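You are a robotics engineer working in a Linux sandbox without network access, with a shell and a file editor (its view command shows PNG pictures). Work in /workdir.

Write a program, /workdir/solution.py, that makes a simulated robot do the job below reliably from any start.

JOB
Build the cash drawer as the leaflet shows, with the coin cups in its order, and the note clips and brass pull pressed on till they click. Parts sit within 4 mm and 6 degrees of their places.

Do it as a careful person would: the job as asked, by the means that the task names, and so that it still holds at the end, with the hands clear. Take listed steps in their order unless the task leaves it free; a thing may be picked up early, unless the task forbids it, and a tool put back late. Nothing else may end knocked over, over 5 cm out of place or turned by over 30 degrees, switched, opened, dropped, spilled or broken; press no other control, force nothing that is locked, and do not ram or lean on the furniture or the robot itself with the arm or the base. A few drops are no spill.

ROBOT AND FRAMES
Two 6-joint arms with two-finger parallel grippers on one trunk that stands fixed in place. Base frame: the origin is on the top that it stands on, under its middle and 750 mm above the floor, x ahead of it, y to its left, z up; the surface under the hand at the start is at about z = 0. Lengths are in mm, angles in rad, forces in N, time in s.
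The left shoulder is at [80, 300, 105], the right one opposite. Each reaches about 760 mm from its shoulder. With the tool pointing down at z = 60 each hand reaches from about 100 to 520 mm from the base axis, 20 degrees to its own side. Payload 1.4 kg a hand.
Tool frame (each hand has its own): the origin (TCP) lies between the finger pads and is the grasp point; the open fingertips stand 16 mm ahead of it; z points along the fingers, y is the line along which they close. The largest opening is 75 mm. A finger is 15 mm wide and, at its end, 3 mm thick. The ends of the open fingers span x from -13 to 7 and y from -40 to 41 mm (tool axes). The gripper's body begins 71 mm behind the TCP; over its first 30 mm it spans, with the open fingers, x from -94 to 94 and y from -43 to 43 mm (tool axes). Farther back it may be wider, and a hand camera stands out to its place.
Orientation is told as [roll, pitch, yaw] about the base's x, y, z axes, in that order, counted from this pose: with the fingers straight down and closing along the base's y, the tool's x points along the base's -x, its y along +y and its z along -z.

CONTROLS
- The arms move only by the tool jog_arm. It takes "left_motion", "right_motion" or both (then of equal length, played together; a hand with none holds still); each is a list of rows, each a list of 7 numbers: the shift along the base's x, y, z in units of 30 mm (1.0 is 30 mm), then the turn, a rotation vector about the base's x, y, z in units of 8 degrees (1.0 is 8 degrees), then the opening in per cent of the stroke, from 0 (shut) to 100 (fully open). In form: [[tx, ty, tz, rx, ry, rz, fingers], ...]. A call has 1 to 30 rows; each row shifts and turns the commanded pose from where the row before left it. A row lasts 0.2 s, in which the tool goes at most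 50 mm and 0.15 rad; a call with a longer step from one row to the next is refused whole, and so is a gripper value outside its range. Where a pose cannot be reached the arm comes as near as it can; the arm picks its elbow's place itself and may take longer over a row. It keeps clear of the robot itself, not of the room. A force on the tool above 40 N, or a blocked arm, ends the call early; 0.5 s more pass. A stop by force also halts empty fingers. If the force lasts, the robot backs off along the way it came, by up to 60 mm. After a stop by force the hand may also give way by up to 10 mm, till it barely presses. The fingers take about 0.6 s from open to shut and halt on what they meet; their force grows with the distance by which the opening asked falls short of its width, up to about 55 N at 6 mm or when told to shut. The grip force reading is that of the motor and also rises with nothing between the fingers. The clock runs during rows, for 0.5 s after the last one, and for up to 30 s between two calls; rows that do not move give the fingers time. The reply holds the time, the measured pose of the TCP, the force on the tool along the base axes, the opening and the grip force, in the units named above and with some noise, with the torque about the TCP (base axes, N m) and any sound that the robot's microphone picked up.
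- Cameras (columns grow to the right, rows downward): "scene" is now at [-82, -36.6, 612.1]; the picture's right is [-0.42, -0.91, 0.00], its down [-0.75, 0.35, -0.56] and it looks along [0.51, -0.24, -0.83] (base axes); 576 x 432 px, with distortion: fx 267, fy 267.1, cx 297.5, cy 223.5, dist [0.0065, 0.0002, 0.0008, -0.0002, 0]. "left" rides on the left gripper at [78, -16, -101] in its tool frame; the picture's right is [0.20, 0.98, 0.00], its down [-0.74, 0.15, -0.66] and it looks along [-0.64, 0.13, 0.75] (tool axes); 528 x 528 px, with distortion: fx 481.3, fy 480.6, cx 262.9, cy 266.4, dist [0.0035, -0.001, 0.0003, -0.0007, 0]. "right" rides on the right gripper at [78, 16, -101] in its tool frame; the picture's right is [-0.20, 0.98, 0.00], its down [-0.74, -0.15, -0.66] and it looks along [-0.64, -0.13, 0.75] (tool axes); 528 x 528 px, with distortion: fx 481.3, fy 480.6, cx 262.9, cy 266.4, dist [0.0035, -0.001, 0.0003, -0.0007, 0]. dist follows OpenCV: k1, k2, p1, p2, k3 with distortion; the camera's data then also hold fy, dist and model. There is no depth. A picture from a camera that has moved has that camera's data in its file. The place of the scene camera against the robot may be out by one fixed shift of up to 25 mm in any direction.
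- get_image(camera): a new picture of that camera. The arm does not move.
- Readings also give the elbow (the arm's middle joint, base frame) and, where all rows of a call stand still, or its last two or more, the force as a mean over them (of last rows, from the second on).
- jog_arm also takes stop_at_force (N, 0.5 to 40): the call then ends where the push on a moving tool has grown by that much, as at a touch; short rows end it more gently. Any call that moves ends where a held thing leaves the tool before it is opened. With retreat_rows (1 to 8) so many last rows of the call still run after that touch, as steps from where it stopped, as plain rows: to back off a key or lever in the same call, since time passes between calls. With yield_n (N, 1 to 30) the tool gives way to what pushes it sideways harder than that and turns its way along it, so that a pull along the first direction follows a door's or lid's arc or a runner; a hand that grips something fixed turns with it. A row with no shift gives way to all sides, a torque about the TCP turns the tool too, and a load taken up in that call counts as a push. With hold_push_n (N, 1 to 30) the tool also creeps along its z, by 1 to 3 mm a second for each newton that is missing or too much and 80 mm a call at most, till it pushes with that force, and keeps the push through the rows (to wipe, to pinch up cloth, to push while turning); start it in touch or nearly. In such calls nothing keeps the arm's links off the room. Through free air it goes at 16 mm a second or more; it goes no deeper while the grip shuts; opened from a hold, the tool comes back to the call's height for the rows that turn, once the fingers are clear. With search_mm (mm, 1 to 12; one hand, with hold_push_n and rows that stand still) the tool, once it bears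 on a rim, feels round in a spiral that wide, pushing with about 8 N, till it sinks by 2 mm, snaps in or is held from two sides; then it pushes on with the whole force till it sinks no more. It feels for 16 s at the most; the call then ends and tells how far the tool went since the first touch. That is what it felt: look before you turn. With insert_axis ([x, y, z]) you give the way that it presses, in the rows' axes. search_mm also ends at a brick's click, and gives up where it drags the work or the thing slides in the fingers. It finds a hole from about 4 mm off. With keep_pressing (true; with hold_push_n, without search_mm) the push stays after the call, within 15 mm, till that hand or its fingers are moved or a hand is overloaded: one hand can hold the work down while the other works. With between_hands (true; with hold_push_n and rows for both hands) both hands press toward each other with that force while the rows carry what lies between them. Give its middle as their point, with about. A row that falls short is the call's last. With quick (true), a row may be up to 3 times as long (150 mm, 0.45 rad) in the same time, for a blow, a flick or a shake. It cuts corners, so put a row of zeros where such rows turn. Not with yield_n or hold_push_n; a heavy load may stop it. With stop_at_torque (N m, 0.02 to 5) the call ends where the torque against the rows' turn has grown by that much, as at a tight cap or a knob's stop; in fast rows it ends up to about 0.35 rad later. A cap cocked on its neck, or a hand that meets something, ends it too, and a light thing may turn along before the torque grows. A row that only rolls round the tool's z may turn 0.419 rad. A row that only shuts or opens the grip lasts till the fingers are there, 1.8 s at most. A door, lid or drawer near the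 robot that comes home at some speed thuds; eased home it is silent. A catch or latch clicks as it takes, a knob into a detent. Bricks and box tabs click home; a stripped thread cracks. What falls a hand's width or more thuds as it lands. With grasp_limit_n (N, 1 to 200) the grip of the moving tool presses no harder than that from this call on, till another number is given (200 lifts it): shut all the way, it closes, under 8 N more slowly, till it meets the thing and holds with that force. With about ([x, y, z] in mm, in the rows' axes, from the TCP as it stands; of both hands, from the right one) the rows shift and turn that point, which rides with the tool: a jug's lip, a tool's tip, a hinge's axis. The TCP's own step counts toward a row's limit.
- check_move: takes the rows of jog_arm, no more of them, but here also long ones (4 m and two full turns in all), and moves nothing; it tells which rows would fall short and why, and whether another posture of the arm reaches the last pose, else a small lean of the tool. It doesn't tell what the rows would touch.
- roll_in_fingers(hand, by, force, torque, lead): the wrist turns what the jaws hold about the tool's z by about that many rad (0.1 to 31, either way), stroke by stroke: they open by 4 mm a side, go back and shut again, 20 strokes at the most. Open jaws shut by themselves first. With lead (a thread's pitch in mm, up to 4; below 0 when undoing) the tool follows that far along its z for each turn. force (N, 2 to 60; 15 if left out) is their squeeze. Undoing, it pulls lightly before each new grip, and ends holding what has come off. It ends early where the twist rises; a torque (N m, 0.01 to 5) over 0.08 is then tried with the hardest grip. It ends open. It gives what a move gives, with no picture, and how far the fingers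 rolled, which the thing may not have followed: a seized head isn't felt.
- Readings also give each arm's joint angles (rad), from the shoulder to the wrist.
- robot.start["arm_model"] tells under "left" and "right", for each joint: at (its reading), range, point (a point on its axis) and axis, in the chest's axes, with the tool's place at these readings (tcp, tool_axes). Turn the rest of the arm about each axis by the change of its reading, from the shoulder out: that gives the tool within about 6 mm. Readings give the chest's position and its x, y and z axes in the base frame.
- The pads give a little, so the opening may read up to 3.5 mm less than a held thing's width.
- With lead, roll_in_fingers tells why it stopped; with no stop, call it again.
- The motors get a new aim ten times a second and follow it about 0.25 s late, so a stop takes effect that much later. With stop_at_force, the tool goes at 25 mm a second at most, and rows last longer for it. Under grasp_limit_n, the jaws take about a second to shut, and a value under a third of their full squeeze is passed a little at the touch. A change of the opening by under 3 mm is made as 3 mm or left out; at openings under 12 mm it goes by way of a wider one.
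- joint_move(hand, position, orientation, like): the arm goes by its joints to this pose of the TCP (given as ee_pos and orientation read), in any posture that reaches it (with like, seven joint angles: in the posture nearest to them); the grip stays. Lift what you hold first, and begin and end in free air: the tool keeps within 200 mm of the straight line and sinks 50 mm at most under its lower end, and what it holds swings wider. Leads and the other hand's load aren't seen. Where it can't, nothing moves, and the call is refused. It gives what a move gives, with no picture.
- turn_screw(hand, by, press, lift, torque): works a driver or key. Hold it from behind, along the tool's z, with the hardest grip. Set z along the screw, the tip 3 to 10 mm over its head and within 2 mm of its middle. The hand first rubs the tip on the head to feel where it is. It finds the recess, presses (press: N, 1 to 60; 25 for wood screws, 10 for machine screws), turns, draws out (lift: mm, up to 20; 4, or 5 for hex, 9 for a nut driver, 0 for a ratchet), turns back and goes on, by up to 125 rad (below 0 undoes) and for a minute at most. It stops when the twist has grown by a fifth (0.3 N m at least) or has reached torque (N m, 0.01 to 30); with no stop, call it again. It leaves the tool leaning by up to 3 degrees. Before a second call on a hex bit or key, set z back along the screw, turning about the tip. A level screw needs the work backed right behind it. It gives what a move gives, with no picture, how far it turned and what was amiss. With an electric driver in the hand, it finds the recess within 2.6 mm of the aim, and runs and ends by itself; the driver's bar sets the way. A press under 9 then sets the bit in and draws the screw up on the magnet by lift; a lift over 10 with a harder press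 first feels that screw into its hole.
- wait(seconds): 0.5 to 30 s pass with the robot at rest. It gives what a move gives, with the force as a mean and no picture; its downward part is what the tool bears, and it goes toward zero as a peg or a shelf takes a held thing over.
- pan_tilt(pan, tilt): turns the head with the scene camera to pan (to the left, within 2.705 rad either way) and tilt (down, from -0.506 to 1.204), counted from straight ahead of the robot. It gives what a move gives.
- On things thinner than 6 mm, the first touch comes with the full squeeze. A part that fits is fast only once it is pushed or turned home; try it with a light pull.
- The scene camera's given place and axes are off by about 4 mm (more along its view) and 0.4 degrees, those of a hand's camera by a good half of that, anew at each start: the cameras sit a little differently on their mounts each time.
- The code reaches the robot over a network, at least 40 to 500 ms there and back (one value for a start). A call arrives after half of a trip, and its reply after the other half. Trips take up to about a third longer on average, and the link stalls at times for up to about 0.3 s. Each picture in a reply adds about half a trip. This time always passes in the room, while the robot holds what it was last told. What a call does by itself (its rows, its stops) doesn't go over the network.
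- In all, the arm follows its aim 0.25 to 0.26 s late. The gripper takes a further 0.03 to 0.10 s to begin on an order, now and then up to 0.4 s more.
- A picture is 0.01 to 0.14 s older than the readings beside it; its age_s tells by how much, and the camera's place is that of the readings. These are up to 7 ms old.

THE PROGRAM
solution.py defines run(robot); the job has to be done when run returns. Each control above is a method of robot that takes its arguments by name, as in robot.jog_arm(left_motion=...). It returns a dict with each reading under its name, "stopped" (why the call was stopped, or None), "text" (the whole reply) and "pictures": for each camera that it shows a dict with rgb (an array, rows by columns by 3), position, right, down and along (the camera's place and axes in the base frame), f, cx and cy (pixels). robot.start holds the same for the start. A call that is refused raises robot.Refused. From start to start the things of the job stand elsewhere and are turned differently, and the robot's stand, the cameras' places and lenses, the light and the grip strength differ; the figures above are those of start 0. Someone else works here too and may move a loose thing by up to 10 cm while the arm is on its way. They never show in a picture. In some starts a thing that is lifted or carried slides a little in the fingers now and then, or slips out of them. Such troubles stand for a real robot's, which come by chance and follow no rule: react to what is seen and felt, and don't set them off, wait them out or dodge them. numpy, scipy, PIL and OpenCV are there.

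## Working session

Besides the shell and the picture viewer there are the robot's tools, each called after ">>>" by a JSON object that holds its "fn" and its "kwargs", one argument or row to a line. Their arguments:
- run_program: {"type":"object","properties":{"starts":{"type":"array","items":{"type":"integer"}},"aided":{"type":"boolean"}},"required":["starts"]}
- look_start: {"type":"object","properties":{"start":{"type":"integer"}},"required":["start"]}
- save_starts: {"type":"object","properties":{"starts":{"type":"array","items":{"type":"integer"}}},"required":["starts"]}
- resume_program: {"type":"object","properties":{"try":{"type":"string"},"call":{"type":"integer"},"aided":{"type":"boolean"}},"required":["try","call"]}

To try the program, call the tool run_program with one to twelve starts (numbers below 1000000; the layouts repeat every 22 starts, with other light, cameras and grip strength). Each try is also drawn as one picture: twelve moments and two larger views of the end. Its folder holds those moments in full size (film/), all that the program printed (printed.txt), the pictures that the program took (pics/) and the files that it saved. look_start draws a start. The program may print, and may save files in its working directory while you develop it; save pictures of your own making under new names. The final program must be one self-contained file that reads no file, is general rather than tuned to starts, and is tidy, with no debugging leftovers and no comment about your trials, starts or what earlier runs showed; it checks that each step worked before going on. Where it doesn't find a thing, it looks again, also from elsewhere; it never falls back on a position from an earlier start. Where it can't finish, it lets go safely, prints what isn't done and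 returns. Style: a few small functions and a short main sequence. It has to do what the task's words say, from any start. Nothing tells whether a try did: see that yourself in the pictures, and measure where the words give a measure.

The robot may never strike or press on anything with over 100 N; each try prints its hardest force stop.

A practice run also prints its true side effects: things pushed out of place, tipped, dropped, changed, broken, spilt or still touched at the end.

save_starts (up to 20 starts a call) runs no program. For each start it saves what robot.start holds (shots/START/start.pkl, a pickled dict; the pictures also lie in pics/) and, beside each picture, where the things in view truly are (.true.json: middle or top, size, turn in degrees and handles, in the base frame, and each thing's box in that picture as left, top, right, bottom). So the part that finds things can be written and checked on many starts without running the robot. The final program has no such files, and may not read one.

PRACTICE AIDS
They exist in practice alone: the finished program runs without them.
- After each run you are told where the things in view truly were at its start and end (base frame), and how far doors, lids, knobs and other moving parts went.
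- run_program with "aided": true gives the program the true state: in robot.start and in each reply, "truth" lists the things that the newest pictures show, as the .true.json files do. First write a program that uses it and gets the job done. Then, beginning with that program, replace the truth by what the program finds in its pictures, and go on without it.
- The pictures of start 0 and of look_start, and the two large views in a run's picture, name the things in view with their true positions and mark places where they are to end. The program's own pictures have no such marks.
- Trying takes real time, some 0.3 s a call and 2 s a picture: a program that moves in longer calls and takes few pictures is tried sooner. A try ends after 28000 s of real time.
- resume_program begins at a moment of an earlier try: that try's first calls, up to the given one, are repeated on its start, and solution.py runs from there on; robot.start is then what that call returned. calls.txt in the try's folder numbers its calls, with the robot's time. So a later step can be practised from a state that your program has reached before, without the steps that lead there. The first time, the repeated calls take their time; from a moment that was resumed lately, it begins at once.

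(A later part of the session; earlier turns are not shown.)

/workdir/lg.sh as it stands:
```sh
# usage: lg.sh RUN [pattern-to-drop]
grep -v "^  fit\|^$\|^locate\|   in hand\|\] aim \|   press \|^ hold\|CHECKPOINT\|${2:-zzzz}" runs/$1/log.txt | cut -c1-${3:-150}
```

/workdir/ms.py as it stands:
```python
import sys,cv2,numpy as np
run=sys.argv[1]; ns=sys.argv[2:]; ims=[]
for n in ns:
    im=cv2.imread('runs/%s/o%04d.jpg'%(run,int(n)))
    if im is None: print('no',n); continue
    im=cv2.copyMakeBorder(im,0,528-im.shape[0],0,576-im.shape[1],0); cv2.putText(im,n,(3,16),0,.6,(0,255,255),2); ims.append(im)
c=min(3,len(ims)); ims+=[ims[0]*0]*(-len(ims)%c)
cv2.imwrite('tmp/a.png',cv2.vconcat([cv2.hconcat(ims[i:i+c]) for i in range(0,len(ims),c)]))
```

```bash
cd /workdir; sh lg.sh 044_start8 zzzz 200
```

```text
RECOVER [136] [('left', 75.0, False), ('right', 0.0, True)]
FOLLOW FAILED from [-0.65  0.53  1.07  1.48  1.55  0.99] to [-0.65  0.53  1.07  1.48  1.55  0.99] at [-0.65  0.53  1.07  1.48  1.55  0.98] cmd [-0.65  0.52  1.07  1.48  1.55  0.99] (383.0 -507.3 143.5
 NOT CONFIRMED back board [145]
find back board [145]
 examine [ 383.43 -526.45   45.  ] [145]
  board 2 views 0.84/131 score 34 (363.0 -512.9 28.2 | 179.99 -66.96 -0.57)
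  board 2 views 0.84/133 score 50 (363.0 -512.9 28.2 | -0.02 -66.95 -0.56)
  board 2 views 0.84/130 score 33 (363.0 -512.9 28.2 | 179.98 -66.96 -0.57)
  board 2 views 0.84/132 score 49 (363.0 -512.9 28.2 | -0.03 -66.95 -0.56)
  board 3 views 0.83/183 score 67 (363.0 -512.9 28.2 | -0.01 -66.97 -0.57)
  board 3 views 0.83/181 score 46 (363.0 -512.9 28.3 | 179.99 -66.98 -0.58)
  board 3 views 0.83/184 score 68 (363.0 -512.9 28.2 | -0.01 -66.97 -0.57)
  board 3 views 0.83/180 score 45 (363.0 -512.9 28.3 | 179.98 -66.98 -0.57)
  board 3 views 0.83/182 score 67 (363.0 -512.9 28.2 | -0.02 -66.97 -0.57)
FOUND back board [151] (363.0 -512.9 28.2 | -0.01 -66.97 -0.57)
LOCATED back board [151] (363.0 -512.9 28.2 | -0.01 -66.97 -0.57)
LEG back board  right grasp 281 w52 c12.8 tilt 6 skew 0 -> PASS PASS home tilt 73 6s
   over [159] T(8.1 -0.5 -0.9|1 t66) C(-5.6 0.8)
back board: the fingers shut to 17.4 mm
RECOVER [163] [('left', 75.0, False), ('right', 17.4, False)]
LOCATED back board [171] (361.3 -509.2 24.1 | 2.65 -66.31 -2.22)
LEG divider ASIDE right grasp 12 w6 c0.0 tilt 0 skew 0 -> (480.0 -240.0 23.0 | 0.00 0.00 -91.24) 7s
   over [179] T(8.3 -0.9 -0.2|1 t0) C(-5.6 0.7)
back board: no grasp takes it to its place
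RECOVER [197] [('left', 75.0, False), ('right', 74.6, False)]
LOCATED back board [201] (354.5 -513.0 25.1 | -5.14 -69.70 4.76)
LEG back board  right grasp 281 w52 c12.8 tilt 4 skew 0 -> PASS PASS home tilt 73 1s
   over [209] T(-1.0 0.4 7.0|-10 t0) C(-5.5 0.7)
back board: the fingers shut to 17.2 mm
RECOVER [214] [('left', 75.0, False), ('right', 17.2, False)]
find back board [218]
 examine [ 356.96 -512.37   36.01] [218]
  board 2 views 0.68/180 score 38 (347.0 -561.5 41.1 | 0.85 0.23 -0.35)
  board 2 views 0.68/172 score 25 (347.1 -561.7 41.1 | -0.71 -0.26 179.66)
  board 2 views 0.70/192 score 44 (348.3 -585.8 46.1 | -179.43 4.85 179.60)
  board 2 views 0.68/185 score 27 (348.5 -585.9 45.4 | 179.25 -4.89 -0.44)
  board 2 views 0.72/201 score 38 (348.3 -554.4 44.0 | -3.42 3.74 179.81)
  board 2 views 0.71/166 score 30 (349.4 -554.3 38.0 | 173.21 3.78 -179.97)
  board 2 views 0.63/218 score 34 (381.5 -564.2 45.1 | 19.44 -86.10 -19.62)
  board 2 views 0.69/194 score 43 (348.5 -586.1 45.6 | -179.41 4.98 179.59)
  board 2 views 0.68/188 score 27 (348.5 -585.9 45.4 | 179.24 -4.93 -0.43)
  board 2 views 0.59/185 score 23 (347.4 -592.3 49.2 | 1.97 -3.96 -0.49)
  board 3 views 0.67/281 score 56 (348.7 -586.8 44.1 | -179.55 4.99 179.57)
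  board 3 views 0.60/307 score 39 (348.4 -557.9 43.8 | 1.57 -3.75 -0.31)
  board 3 views 0.70/280 score 48 (348.4 -556.0 43.8 | 0.13 3.73 179.54)
  board 3 views 0.71/256 score 64 (348.4 -561.3 43.9 | 179.91 3.85 179.61)
  board 3 views 0.63/291 score 30 (348.4 -558.5 44.1 | -178.70 -3.86 -0.31)
  board 3 views 0.56/295 score 25 (348.5 -552.2 42.7 | 4.80 -3.64 -0.13)
  board 3 views 0.68/282 score 41 (348.4 -554.2 44.3 | -0.40 3.81 179.61)
  board 3 views 0.67/282 score 57 (348.7 -586.8 44.1 | -179.55 4.99 179.57)
  board 3 views 0.63/291 score 28 (348.6 -586.3 44.2 | 179.47 -4.87 -0.47)
  board 4 views 0.68/326 score 70 (347.1 -562.5 43.7 | -179.64 0.75 179.51)
  board 4 views 0.58/401 score 45 (346.8 -559.7 43.2 | 0.70 -0.04 -0.30)
  board 4 views 0.65/357 score 39 (347.1 -561.1 43.0 | -0.33 0.14 179.67)
  board 4 views 0.67/363 score 73 (348.7 -586.8 44.0 | -179.64 5.00 179.56)
  board 4 views 0.61/397 score 33 (348.6 -586.4 44.0 | 179.56 -4.88 -0.47)
  board 4 views 0.82/348 score 124 (347.2 -511.9 43.4 | -0.06 -0.48 -0.41)
  board 4 views 0.80/298 score 76 (347.5 -511.9 43.4 | 0.08 0.86 179.56)
  board 4 views 0.75/282 score 81 (347.3 -516.2 43.9 | 179.68 0.75 179.69)
  board 4 views 0.82/315 score 89 (347.2 -511.9 43.5 | 179.95 -0.50 -0.42)
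  board 4 views 0.71/364 score 87 (348.9 -561.9 43.9 | -179.81 4.95 179.61)
  board 4 views 0.65/400 score 49 (348.8 -562.4 43.8 | 179.75 -4.80 -0.40)
  board 4 views 0.63/434 score 68 (348.8 -562.3 43.8 | -0.20 -4.80 -0.39)
  board 4 views 0.69/385 score 61 (349.0 -556.1 43.6 | 0.11 4.71 179.60)
FOUND back board [226] (347.2 -511.9 43.4 | -0.06 -0.48 -0.41)
LOCATED back board [226] (347.2 -511.9 43.4 | -0.06 -0.48 -0.41)
LOCATED oak front [232] (432.0 -510.8 40.8 | -0.02 -0.10 -0.65)
back board: no grasp takes it to its place
RECOVER [232] [('left', 75.0, False), ('right', 74.8, False)]
LOCATED back board [238] (347.3 -511.9 43.5 | -0.07 -0.75 -0.40)
LOCATED oak front [244] (432.1 -510.7 40.7 | -0.00 -0.10 -0.64)
back board: no grasp takes it to its place
RECOVER [244] [('left', 75.0, False), ('right', 74.8, False)]
LOCATED back board [250] (347.4 -511.9 43.6 | -0.05 -1.01 -0.41)
LOCATED oak front [256] (432.1 -510.7 40.7 | 0.01 -0.10 -0.63)
back board: no grasp takes it to its place
RECOVER [256] [('left', 75.0, False), ('right', 74.8, False)]
LOCATED back board [262] (347.4 -511.9 43.6 | -0.04 -1.14 -0.40)
LOCATED oak front [268] (432.1 -510.7 40.7 | 0.01 -0.11 -0.63)
back board: no grasp takes it to its place
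RECOVER [268] [('left', 75.0, False), ('right', 74.8, False)]
LOCATED back board [274] (347.4 -511.9 43.6 | -0.03 -1.20 -0.40)
LOCATED oak front [280] (432.1 -510.7 40.7 | 0.02 -0.12 -0.62)
back board: no grasp takes it to its place
RECOVER [280] [('left', 75.0, False), ('right', 74.8, False)]
LOCATED back board [286] (347.4 -511.9 43.6 | -0.05 -1.18 -0.42)
LOCATED oak front [292] (432.1 -510.7 40.7 | 0.02 -0.13 -0.62)
back board: no grasp takes it to its place
RECOVER [292] [('left', 75.0, False), ('right', 74.8, False)]
LOCATED back board [298] (347.4 -511.9 43.6 | -0.06 -1.15 -0.43)
LOCATED oak front [304] (432.1 -510.7 40.6 | 0.03 -0.14 -0.61)
back board: no grasp takes it to its place
RECOVER [304] [('left', 75.0, False), ('right', 74.8, False)]
LOCATED back board [310] (347.4 -511.9 43.6 | -0.07 -1.14 -0.43)
LOCATED oak front [316] (432.1 -510.7 40.6 | 0.03 -0.14 -0.61)
back board: no grasp takes it to its place
RECOVER [316] [('left', 75.0, False), ('right', 74.8, False)]
LOCATED back board [322] (347.4 -511.9 43.6 | -0.07 -1.14 -0.44)
LOCATED oak front [328] (432.1 -510.7 40.6 | 0.03 -0.15 -0.61)
back board: no grasp takes it to its place
RECOVER [328] [('left', 75.0, False), ('right', 74.8, False)]
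LOCATED back board [334] (347.4 -511.9 43.6 | -0.07 -1.11 -0.44)
Stopped: the back board cannot be fitted
Not fitted: back board, cross rail, divider, divider, oak front, red cup, green cup, blue cup, yellow cup, black cup, white cup, note clip, note clip, note clip, brass pull
END t=862 calls=336 real=596 cpu=161
```

```bash
cd /workdir && ls runs/044_start8/o0*.jpg | head -40 | xargs -n1 basename | tr '\n' ' '; python ms.py 044_start8 151 157 159 167 169 209 218 222 226
```

```text
o0143.jpg o0145.jpg o0147.jpg o0149.jpg o0151.jpg o0155.jpg o0157.jpg o0159.jpg o0169.jpg o0171.jpg o0175.jpg o0177.jpg o0179.jpg o0185.jpg o0187.jpg o0193.jpg o0197.jpg o0199.jpg o0201.jpg o0205.jpg o0207.jpg o0209.jpg o0220.jpg o0222.jpg o0224.jpg o0226.jpg o0230.jpg o0232.jpg o0238.jpg o0242.jpg o0244.jpg o0250.jpg o0254.jpg o0256.jpg o0262.jpg o0266.jpg o0268.jpg o0274.jpg o0278.jpg o0280.jpg no 167
no 218[ WARN:0@0.013] global loadsave.cpp:275 findDecoder imread_('runs/044_start8/o0167.jpg'): can't open/read file: check file path/integrity
[ WARN:0@0.017] global loadsave.cpp:275 findDecoder imread_('runs/044_start8/o0218.jpg'): can't open/read file: check file path/integrity
```

View /workdir/tmp/a.png

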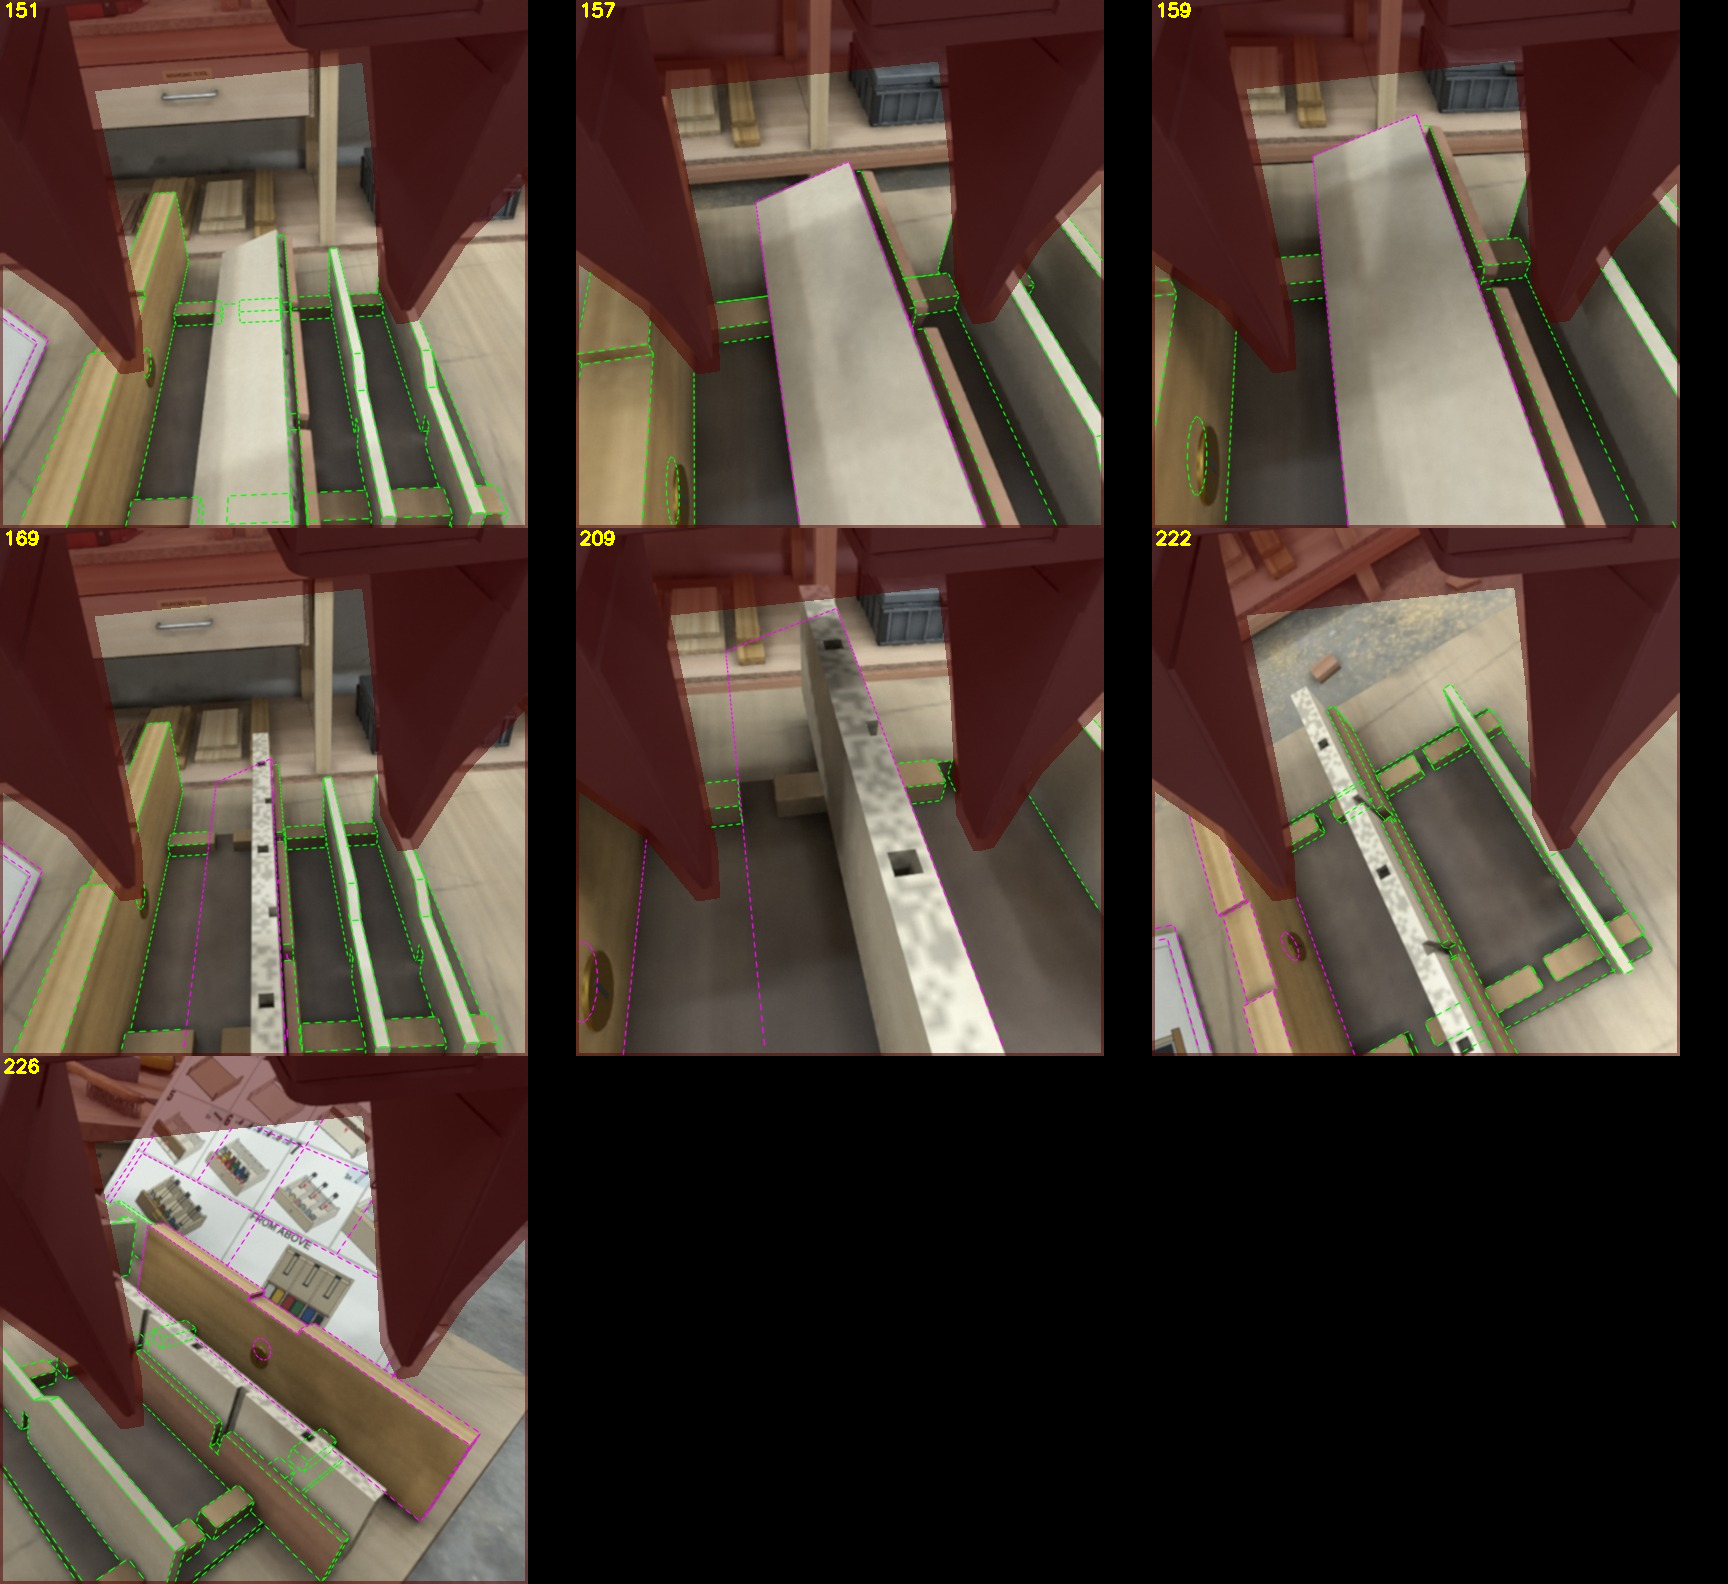

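```bash
cd /workdir; ls; wc -l src/*.py; cat solution.py; cat from.txt; cat hook.py
```

```text
__pycache__
ba.py
bfit.py
build.py
data.py
dd.py
dev.py
drop_hook.py
e.py
e1.py
e2.py
e3.py
ex.py
fake.py
fr.py
from.txt
geo.py
hd.py
hook.py
kin.py
lag.py
lg.sh
mfit.py
mon.sh
mont.py
ms.py
old
ortho.py
ov.py
pics
runs
rv.py
shots
sol.py
solution.py
src
st.py
st2.py
start0
stop_hook.py
sub.py
t1.py
t10.py
t11.py
t12.py
t2.py
t3.py
t4.py
t5.py
t6.py
t7.py
t8.py
t9.py
tmp
vis.py
why.py
x1.py
x10.py
x11.py
x12.py
x13.py
x14.py
x15.py
x16.py
x17.py
x18.py
x19.py
x2.py
x20.py
x21.py
x22.py
x23.py
x24.py
x25.py
x26.py
x27.py
x28.py
x3.py
x4.py
x5.py
x6.py
x7.py
x8.py
x9.py
z.py
   145 src/a_geometry.py
   183 src/b_parts.py
   308 src/c_arm.py
   254 src/d_vision.py
   206 src/e_world.py
   408 src/f_finding.py
   230 src/g_planning.py
   280 src/h_handling.py
   110 src/i_main.py
  2124 total
import sys; sys.path.insert(0,'/workdir')
from dev import main as run
041_start8 tr0136
041_start30 tr0141
041_start0 tr0123
041_start5 tr0118
041_start1 tr0249
041_start2 tr0218
041_start3 tr0259
041_start7 tr0229
041_start12 tr0204
041_start13 tr0227
041_start4 tr0289
041_start6 tr0175
035_start40 tr0386
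_adv=sol.advance; N0=[]
def advance(w,p):
    N0.append(w.robot.n)
    if w.robot.n>N0[0]+220: raise TimeUp()
    _adv(w,p)
    if p.fitted: raise TimeUp()
sol.advance=advance
```

```bash
cd /workdir; cat src/a_geometry.py src/b_parts.py
```

```text
"""Builds the cash drawer of the leaflet with two arms.

Every thing is a solid model whose edges are matched to the camera pictures. One Kalman filter
holds the places of all things, the cameras and the errors of the arms. Lengths are in mm.
"""
import copy
import itertools
import re
from contextlib import suppress
from functools import lru_cache
from types import SimpleNamespace

import cv2
import numpy as np
from scipy.optimize import linear_sum_assignment
from scipy.spatial import ConvexHull
from scipy.spatial.transform import Rotation


class Trouble(Exception):
    """A step did not work."""


class Lost(Trouble):
    """A part is nowhere to be seen."""


class Stopped(Trouble):
    """The robot ended a move early."""


# ---------------------------------------------------------------- poses and solids

def pose(x=0, y=0, z=0, roll=0, pitch=0, yaw=0):
    """A 4x4 pose from a place and angles in degrees."""
    T = np.eye(4)
    T[:3, :3] = Rotation.from_euler('xyz', [roll, pitch, yaw], degrees=True).as_matrix()
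    T[:3, 3] = x, y, z
    return T


def from_twist(twist):
    """Poses from shifts and rotation vectors."""
    twist = np.array(twist, float)
    T = np.broadcast_to(np.eye(4), twist.shape[:-1] + (4, 4)).copy()
    T[..., :3, :3] = Rotation.from_rotvec(twist[..., 3:]).as_matrix()
    T[..., :3, 3] = twist[..., :3]
    return T


def to_twist(T):
    return np.r_[T[:3, 3], Rotation.from_matrix(T[:3, :3]).as_rotvec()]


def inv(T):
    return np.linalg.inv(T)


def turn_between(T, other):
    """The angle between two poses, in degrees."""
    return np.degrees(norm(to_twist(inv(T) @ other)[3:]))


def apply(T, points):
    return np.asarray(points, float) @ np.swapaxes(T[..., :3, :3], -1, -2) + T[..., None, :3, 3]


def skew(v):
    return np.cross(np.eye(3), v)


def adjoint(T):
    R = T[:3, :3]
    return np.block([[R, skew(T[:3, 3]) @ R], [np.zeros((3, 3)), R]])


def norm(v):
    return np.linalg.norm(v, axis=-1)


def box(x0, x1, y0, y1, z0, z1):
    return np.array(list(itertools.product((x0, x1), (y0, y1), (z0, z1))), float)


def rod(a, b, radius, sides=8):
    a, b = np.array(a, float), np.array(b, float)
    u, v = np.linalg.svd([b - a])[2][1:]
    turn = np.arange(sides)[:, None] * 2 * np.pi / sides
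    ring = radius * (u * np.cos(turn) + v * np.sin(turn))
    return np.r_[a + ring, b + ring]


def mirrored(*solids):
    return [np.array(solid) * [1, side, 1] for solid in solids for side in (1, -1)]


class Shape:
    """A union of convex solids, with flat marks drawn on it."""

    def __init__(self, solids, marks=()):
        self.solids = [np.array(corners, float) for corners in solids]
        self.planes, edges = [], []
        for corners in self.solids:
            planes = ConvexHull(corners).equations
            planes = planes[np.unique(planes.round(3) + 0.0, axis=0, return_index=True)[1]]
            on = (np.abs(corners @ planes[:, :3].T + planes[:, 3]) < 0.02).astype(int)
            self.planes.append(planes)
            edges += list(corners[np.argwhere(np.triu(on @ on.T, 1) >= 2)])
        self.solid_edges = len(edges)
        for mark in marks:
            edges += list(np.stack([mark, np.roll(mark, 1, axis=0)], axis=1))
        self.edges = np.array(edges, float)
        self.corners = np.vstack(self.solids)
        self.middle = (self.corners.min(0) + self.corners.max(0)) / 2
        self.radius = norm(self.corners - self.middle).max()
        self.skins = {}

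    def edge_pieces(self, step):
        """Middles and half-lengths of pieces of the edges, and the edge that each is on."""
        start, run = self.edges[:, 0], self.edges[:, 1] - self.edges[:, 0]
        count = np.maximum(1, np.round(norm(run) / step)).astype(int)
        edge = np.repeat(np.arange(len(count)), count)
        share = (np.concatenate([np.arange(n) for n in count]) + 0.5) / count[edge]
        return start[edge] + run[edge] * share[:, None], (run / count[:, None])[edge] / 2, edge

    def gap(self, points, far=30.0):
        """Distance of points from the shape, negative inside it and at most `far`."""
        gaps = np.full(points.shape[:-1], far)
        near = (np.abs(points - self.middle) < np.ptp(self.corners, axis=0) / 2 + far).all(-1)
        if near.any():
            gaps[near] = np.min([(planes[:, :3] @ points[near].T + planes[:, 3:]).max(0) for planes in self.planes], 0)
        return np.minimum(gaps, far)

    def skin(self, step):
        """Points all over the surface, about a step apart."""
        if step not in self.skins:
            points = [self.corners]
            for corners in self.solids:
                for a, b, c in corners[ConvexHull(corners).simplices]:
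                    n = int(max(norm([a - b, b - c, c - a])) / step * 1.5) + 1
                    i, j = np.nonzero(np.add.outer(np.arange(n + 1), np.arange(n + 1)) <= n)
                    points.append(a + np.outer(i / n, b - a) + np.outer(j / n, c - a))
            points = np.vstack(points)
            self.skins[step] = points[np.unique(np.floor(points / step), axis=0, return_index=True)[1]]
        return self.skins[step]


# ---------------------------------------------------------------- the things of the job
# In each thing's own frame x points to the drawer's back, y to its left and z up.

def case_shape():
    def tail(z, x, neck, wide):
        return [[-103.5, 141 + s * neck, z] for s in (1, -1)] + [[x, 141 + s * wide, z] for s in (1, -1)]
    return Shape([box(-103.5, 111.5, -140, 140, 0, 8)] + mirrored(
        box(-103.5, 111.5, 140, 147, 0, 60), box(-103.5, -45.8, 135, 140, 8, 60),
        box(-39.2, 86.65, 135, 140, 8, 60), box(99.35, 111.5, 135, 140, 8, 60),
        tail(0, -111.5, 4, 6) + tail(56, -111.5, 4, 6), tail(56, -111.5, 4, 6) + tail(60, -108.4, 2.4, 4.4)))


def rack_shape():
    teeth = (-112, -94), (-86, -56), (-48, -18), (-10, 21), (35, 70), (90, 112.5)
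    return Shape([box(-112, 112.5, -94, 94, 0, 6)] + mirrored(*(box(*tooth, 71, 85, 6, 16.8) for tooth in teeth)))


def back_shape():
    holes = [box(-3.15, 3.15, y - 3.15, y + 3.15, 26, 26)[[0, 2, 6, 4]] for y in (-92, 0, 92)]
    return Shape([box(-2.1, 6, -139, 139, -26, 26), box(-6, -2.1, -42.7, 42.7, -26, 26)]
                 + mirrored(box(-6, -2.1, 49.3, 139, -26, 26)), holes)


def slab(axis, half, *outline):
    """A prism from an outline in the upright plane along x (axis 0) or y (axis 1)."""
    return [[(u, v, z), (v, u, z)][axis] for u, z in outline for v in (half, -half)]


def rail_shape():
    middle = slab(1, 3, (-42.5, -0.5), (42.5, -0.5), (42.5, 14), (41, 17), (-41, 17), (-42.5, 14))
    return Shape([box(-3, 3, -139, 139, -17, -0.5), middle]
                 + mirrored(slab(1, 3, (49.5, -0.5), (139, -0.5), (139, 17), (51, 17), (49.5, 14))))


def divider_shape():
    return Shape([slab(0, 3, (-96.5, -5.7), (-39.55, -5.7), (-39.55, -20), (-41.05, -23), (-96.5, -23)),
                  slab(0, 3, (96.5, -5.7), (-32.45, -5.7), (-32.45, -20), (-30.95, -23), (96.5, -23)),
                  box(-96.5, 96.5, -3, 3, -5.7, 11), slab(0, 3, (-28, 11), (96.5, 11), (96.5, 23), (-12, 23))])


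def front_shape():
    sockets = [box(9, 9, y - 4.5, y + 4.5, -35, 19)[[0, 1, 3, 2]] for y in (-141, 141)]
    keyhole = rod([-9, 0, 0], [-10, 0, 0], 9, 12)[:12]
    return Shape([box(-9, 9, -158, 158, -35, 30)] + mirrored(box(-9, 9, 25.7, 158, 30, 35)), sockets + [keyhole])


def cup_shape():
    def ring(a, b, cut, z):
        half = np.array([[a, b - cut, z], [a - cut, b, z], [cut - a, b, z], [-a, b - cut, z]])
        return np.r_[half, half * [-1, -1, 1]]
    rings = [ring(28, 21, 3, 30), ring(26, 19, 2, 30), ring(26.7, 19, 3, 0), ring(24.7, 17, 2, 0)]
    walls = [np.vstack([r[[i - 1, i]] for r in rings]) for i in range(8)]
    return Shape(walls + [np.r_[rings[3], ring(24.7, 17, 2, 2)], box(25, 28, -14.2, 14.2, 30, 54)])


def clip_shape():
    head = np.r_[box(-6.5, 6.5, -12, 12, 1.5, 17.1), box(-5.6, 5.6, -12.9, 12.9, 1.5, 17.1), box(-5.6, 5.6, -12, 12, 0.6, 18)]
    peg = np.r_[box(-2.9, 2.9, -2.9, 2.9, -7.3, 0.6), box(-1.5, 1.5, -1.5, 1.5, -10.4, -10.4)[::2]]
    wire = [-6.5, 9.1, 8.2], [-21.1, 9.1, 7.3], [-81.7, 9.1, -46.1]
    return Shape([head, peg, rod([-81.7, -12.8, -46.1], [-81.7, 12.8, -46.1], 3.9, 12)]
                 + mirrored(rod(*wire[:2], 0.8, 4), rod(*wire[1:], 0.8, 4)))


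def pull_shape():
    return Shape([box(-11.6, 11.6, -25, 25, 0, 2.2), box(9.2, 11.6, -25, 25, -16.3, 0),
                  box(-11.6, -9.2, -25, 25, -14.1, 0), box(-24, -9.2, -25, 25, -16.3, -14.1)])


def leaflet_shape():
    cells = [box(0, 0, y, y + 102, z, z + 89) for y in (-204, -102, 0, 102) for z in (96, 185)]
    cells += [box(0, 0, y, y + 204, 7, 96) for y in (-204, 0)]
    return Shape([apply(LEAFLET_FACE, box(0, 2, -213.5, 213.5, 0, 304))], [apply(LEAFLET_FACE, c[[0, 1, 3, 2]]) for c in cells])


@lru_cache(maxsize=None)
def finger_shape(opening, grow=0.0):
    def section(z, x0, x1, inner, outer):
        return [[x, opening / 2 + y, z] for x in (x0 - grow, x1 + grow) for y in (inner - grow / 4, outer + grow)]
    cuts = [section(15.5 + grow, -5, 5.6, 0, 2.6), section(-14.5, -26, 6, 0, 7.2),
            section(-36, -50, 6.2, 1.2, 16), section(-51, -95, 6.3, 2, 21.5), section(-70, -95, 6.3, 2, 24)]
    slider = box(-95, 10, -opening / 2 - 25, opening / 2 + 25, -80, -65)
    return Shape(mirrored(*(a + b for a, b in zip(cuts, cuts[1:]))) + [slider])


def grasps(place, width, tilts, shifts=(0,), back=0, cost=0.0, uses=('pick', 'take', 'fit'), squeeze=200):
    """Grasps that close along the y of `place` and come down its z, tilted about y, shifted along x and drawn back.

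    uses: whether they serve to pick the part up, to take it from the other hand and to fit it; squeeze: the most force, in N.
    """
    return [SimpleNamespace(pose=place @ pose(shift, pitch=tilt) @ pose(z=back, yaw=flip) @ TOOL_DOWN, width=width,
                            cost=cost + abs(shift) / 30, uses=uses, squeeze=squeeze)
            for tilt in tilts for shift in shifts for flip in (0, 180)]


def side_grasps(places, width, depth, shifts=(0,), cost=0.0, squeeze=200):
    """Grasps for a part that has fallen over, with the fingertips going `depth` past each place."""
    backs = {tilt: 15.5 + (5.6 * abs(np.sin(np.radians(tilt))) - depth) / np.cos(np.radians(tilt)) for tilt in range(-30, 31, 15)}
    return [grasp for place in places for tilt, back in backs.items()
            for grasp in grasps(place, width, [tilt], shifts, back, cost, ['pick'], squeeze)]


def flat_grasps(place, width, depth, shifts):
    """Grasps on both edges of a fallen board: deep ones where it lies hollow, else shallow or askew."""
    sides = both_sides(place)
    askew = [side @ pose(z=-width / 120 * abs(roll), roll=roll) for side in sides for roll in (17, -17)]
    return (side_grasps(sides, width, depth + 7, shifts) + side_grasps(sides, width, depth, shifts, 3)
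            + side_grasps(askew, width, depth, shifts, 12))


def passing_grasps(place, width, shifts):
    """Grasps on a board's faces that leave its middle free for the other hand."""
    return grasps(place, width, range(-40, 41, 20), shifts, cost=2, uses=('pick', 'take'))


def both_sides(place):
    return [place @ side for side in ON_SIDES]


class Kind:
    """A sort of thing.

    rests: the ways it can lie on the table, the upright one first; propped: ways it may lie on something.
    entry: the height over its place at which it first meets the drawer; slack: the x at which it has most room there, and farther in.
    lumps: the solids that bear its colour, if not all; stride: how far apart to feel for its way in.
    """

    def __init__(self, shape, weight=0.0, holds=(), rests=(), entry=0, propped=(), lumps=(), slack=(0, 0), stride=2.1, clicks=False):
        self.shape, self.weight, self.grasps = shape, weight, holds
        for number, grasp in enumerate(holds):
            grasp.number = number
        self.entry, self.slack, self.stride, self.clicks = entry, slack, stride, clicks
        self.rests, self.propped = [pose(z=-apply(rest, shape.corners)[:, 2].min()) @ rest for rest in rests], list(propped)
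        self.lumps = [shape.solids[k] for k in lumps] or [shape.corners]
        self.topples = np.ptp(shape.corners, axis=0).min() < 8
        self.painted = Shape([shape.solids[k] for k in lumps] or shape.solids)


TOOL_DOWN = pose(pitch=180)
LEAFLET_FACE = pose(pitch=32.3)
LEANS = range(-24, 25, 8)
UPRIGHT, ON_SIDES, ON_ENDS = [pose()], [pose(roll=90), pose(roll=-90)], [pose(pitch=90), pose(pitch=-90)]
JIG = Kind(Shape([box(112.8, 127.8, -69.5, 69.5, 0, 11.5), box(-119.5, -104.5, -69.5, 69.5, 0, 5.4)]
                 + mirrored(box(-68.3, 68.3, 148.1, 163.1, 0, 11.5))))
CASE = Kind(case_shape())
RACK = Kind(rack_shape())
HOLDER = Kind(Shape([box(-7, 7, -70, 70, 0, 51), box(-58, -42, -134.5, -79.5, 0, 30)]))
LEAFLET = Kind(leaflet_shape())
BACK = Kind(back_shape(), 1.1,
            grasps(pose(z=12, yaw=90), 12, LEANS, (-20, 0, 20)) + passing_grasps(pose(z=12, yaw=90), 12, (-62, 62))
            + flat_grasps(pose(yaw=90), 52, 4, (-70, -25, 25, 70)), UPRIGHT + ON_ENDS, 52)
RAIL = Kind(rail_shape(), 0.35,
            grasps(pose(z=6, yaw=90), 6, LEANS, (-20, 0, 20)) + passing_grasps(pose(z=6, yaw=90), 6, (-68, 68))
            + flat_grasps(pose(yaw=90), 34, 2.3, (-75, -25, 25, 75)), UPRIGHT + ON_ENDS, 52)
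DIVIDER = Kind(divider_shape(), 0.3,
               grasps(pose(-16, z=10), 6, LEANS, (0, 8)) + passing_grasps(pose(z=12), 6, (35, 65)) + passing_grasps(pose(z=2), 6, [-65])
               + flat_grasps(pose(), 46, 2.3, (0, 30, 60)) + flat_grasps(pose(z=-6), 34, 2.3, [-60]),
               UPRIGHT + ON_SIDES, 52, slack=(0.5, 2.5))
FRONT = Kind(front_shape(), 2.7,
             grasps(pose(z=16, yaw=90), 18, LEANS, (-15, 0, 15)) + passing_grasps(pose(z=16, yaw=90), 18, (-45, 45))
             + flat_grasps(pose(z=-2.5, yaw=90), 65, 6, (-15, 15)), UPRIGHT + ON_ENDS, 54, slack=(-1.3, -0.6), stride=0.9)
CUP = Kind(cup_shape(), 0.15,
           grasps(pose(26.5, z=52, yaw=90), 3, LEANS) + grasps(pose(26.5, z=52, yaw=90), 3, (-48, -36, 36, 48), cost=2, uses=['pick'])
           + grasps(pose(z=26), 43, range(-45, 46, 15), cost=4, uses=['pick'], squeeze=20)
           + side_grasps(both_sides(pose(z=12, pitch=90)), 55, 0, squeeze=20)
           + side_grasps([pose(z=12, pitch=pitch) for pitch in (90, 180, -90)], 40, 2, squeeze=20),
           UPRIGHT + ON_SIDES + ON_ENDS + [pose(pitch=204)], 68, slack=(0.3, -0.6))
CLIP = Kind(clip_shape(), 0.15,
            grasps(pose(z=19), 25.6, range(-40, 33, 8)) + side_grasps(both_sides(pose(-81.7, 0, -46.1, pitch=-41)), 7.8, 7)
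            + side_grasps([pose(-81.7, 0, -46.1, pitch=-25.7)], 25.6, 2),
            [pose(pitch=25.7)] + ON_SIDES + [pose(pitch=219)], 10.4, [pose(z=50)], lumps=(0, 2), slack=(1.2, 1.2), clicks=True)
PULL = Kind(pull_shape(), 0.4,
            grasps(pose(z=5, yaw=90), 23.2, range(-40, 41, 8), (-12, 0, 12)) + grasps(pose(-5, z=4), 50, LEANS, cost=2)
            + side_grasps([pose(-8, z=-5, pitch=180), pose(z=-3, pitch=-90)], 50, 6) + side_grasps(both_sides(pose(z=-3, pitch=90)), 23.2, -16),
            UPRIGHT + ON_ENDS[:1] + [pose(pitch=180), pose(pitch=-53)] + ON_SIDES, 21.3, [pose(z=32)], clicks=True)

HAND = Shape([box(-95, 12, -44, 44, -101, -71), rod([-44, 0, -101], [-44, 0, -190], 40), box(68, 104, -34, 34, -128, -92),
              box(-10, 68, -24, 24, -145, -105)])
DRAWER = Shape([box(-140, 128, -165, 165, 0, 76)])
STAND = Shape([rod([0, 0, 0], [0, 0, 25], 55), rod([0, 0, 0], [-135, 0, 560], 30)] + mirrored(box(22, 98, 196, 404, 0, 3)))
BENCHES = Shape([box(158, 600, 62, 1200, 70, 101), box(240, 600, 62, 1200, 0, 190),
                 box(100, 155, 420, 1200, 0, 44), box(62, 155, 390, 1200, 0, 18)])
```

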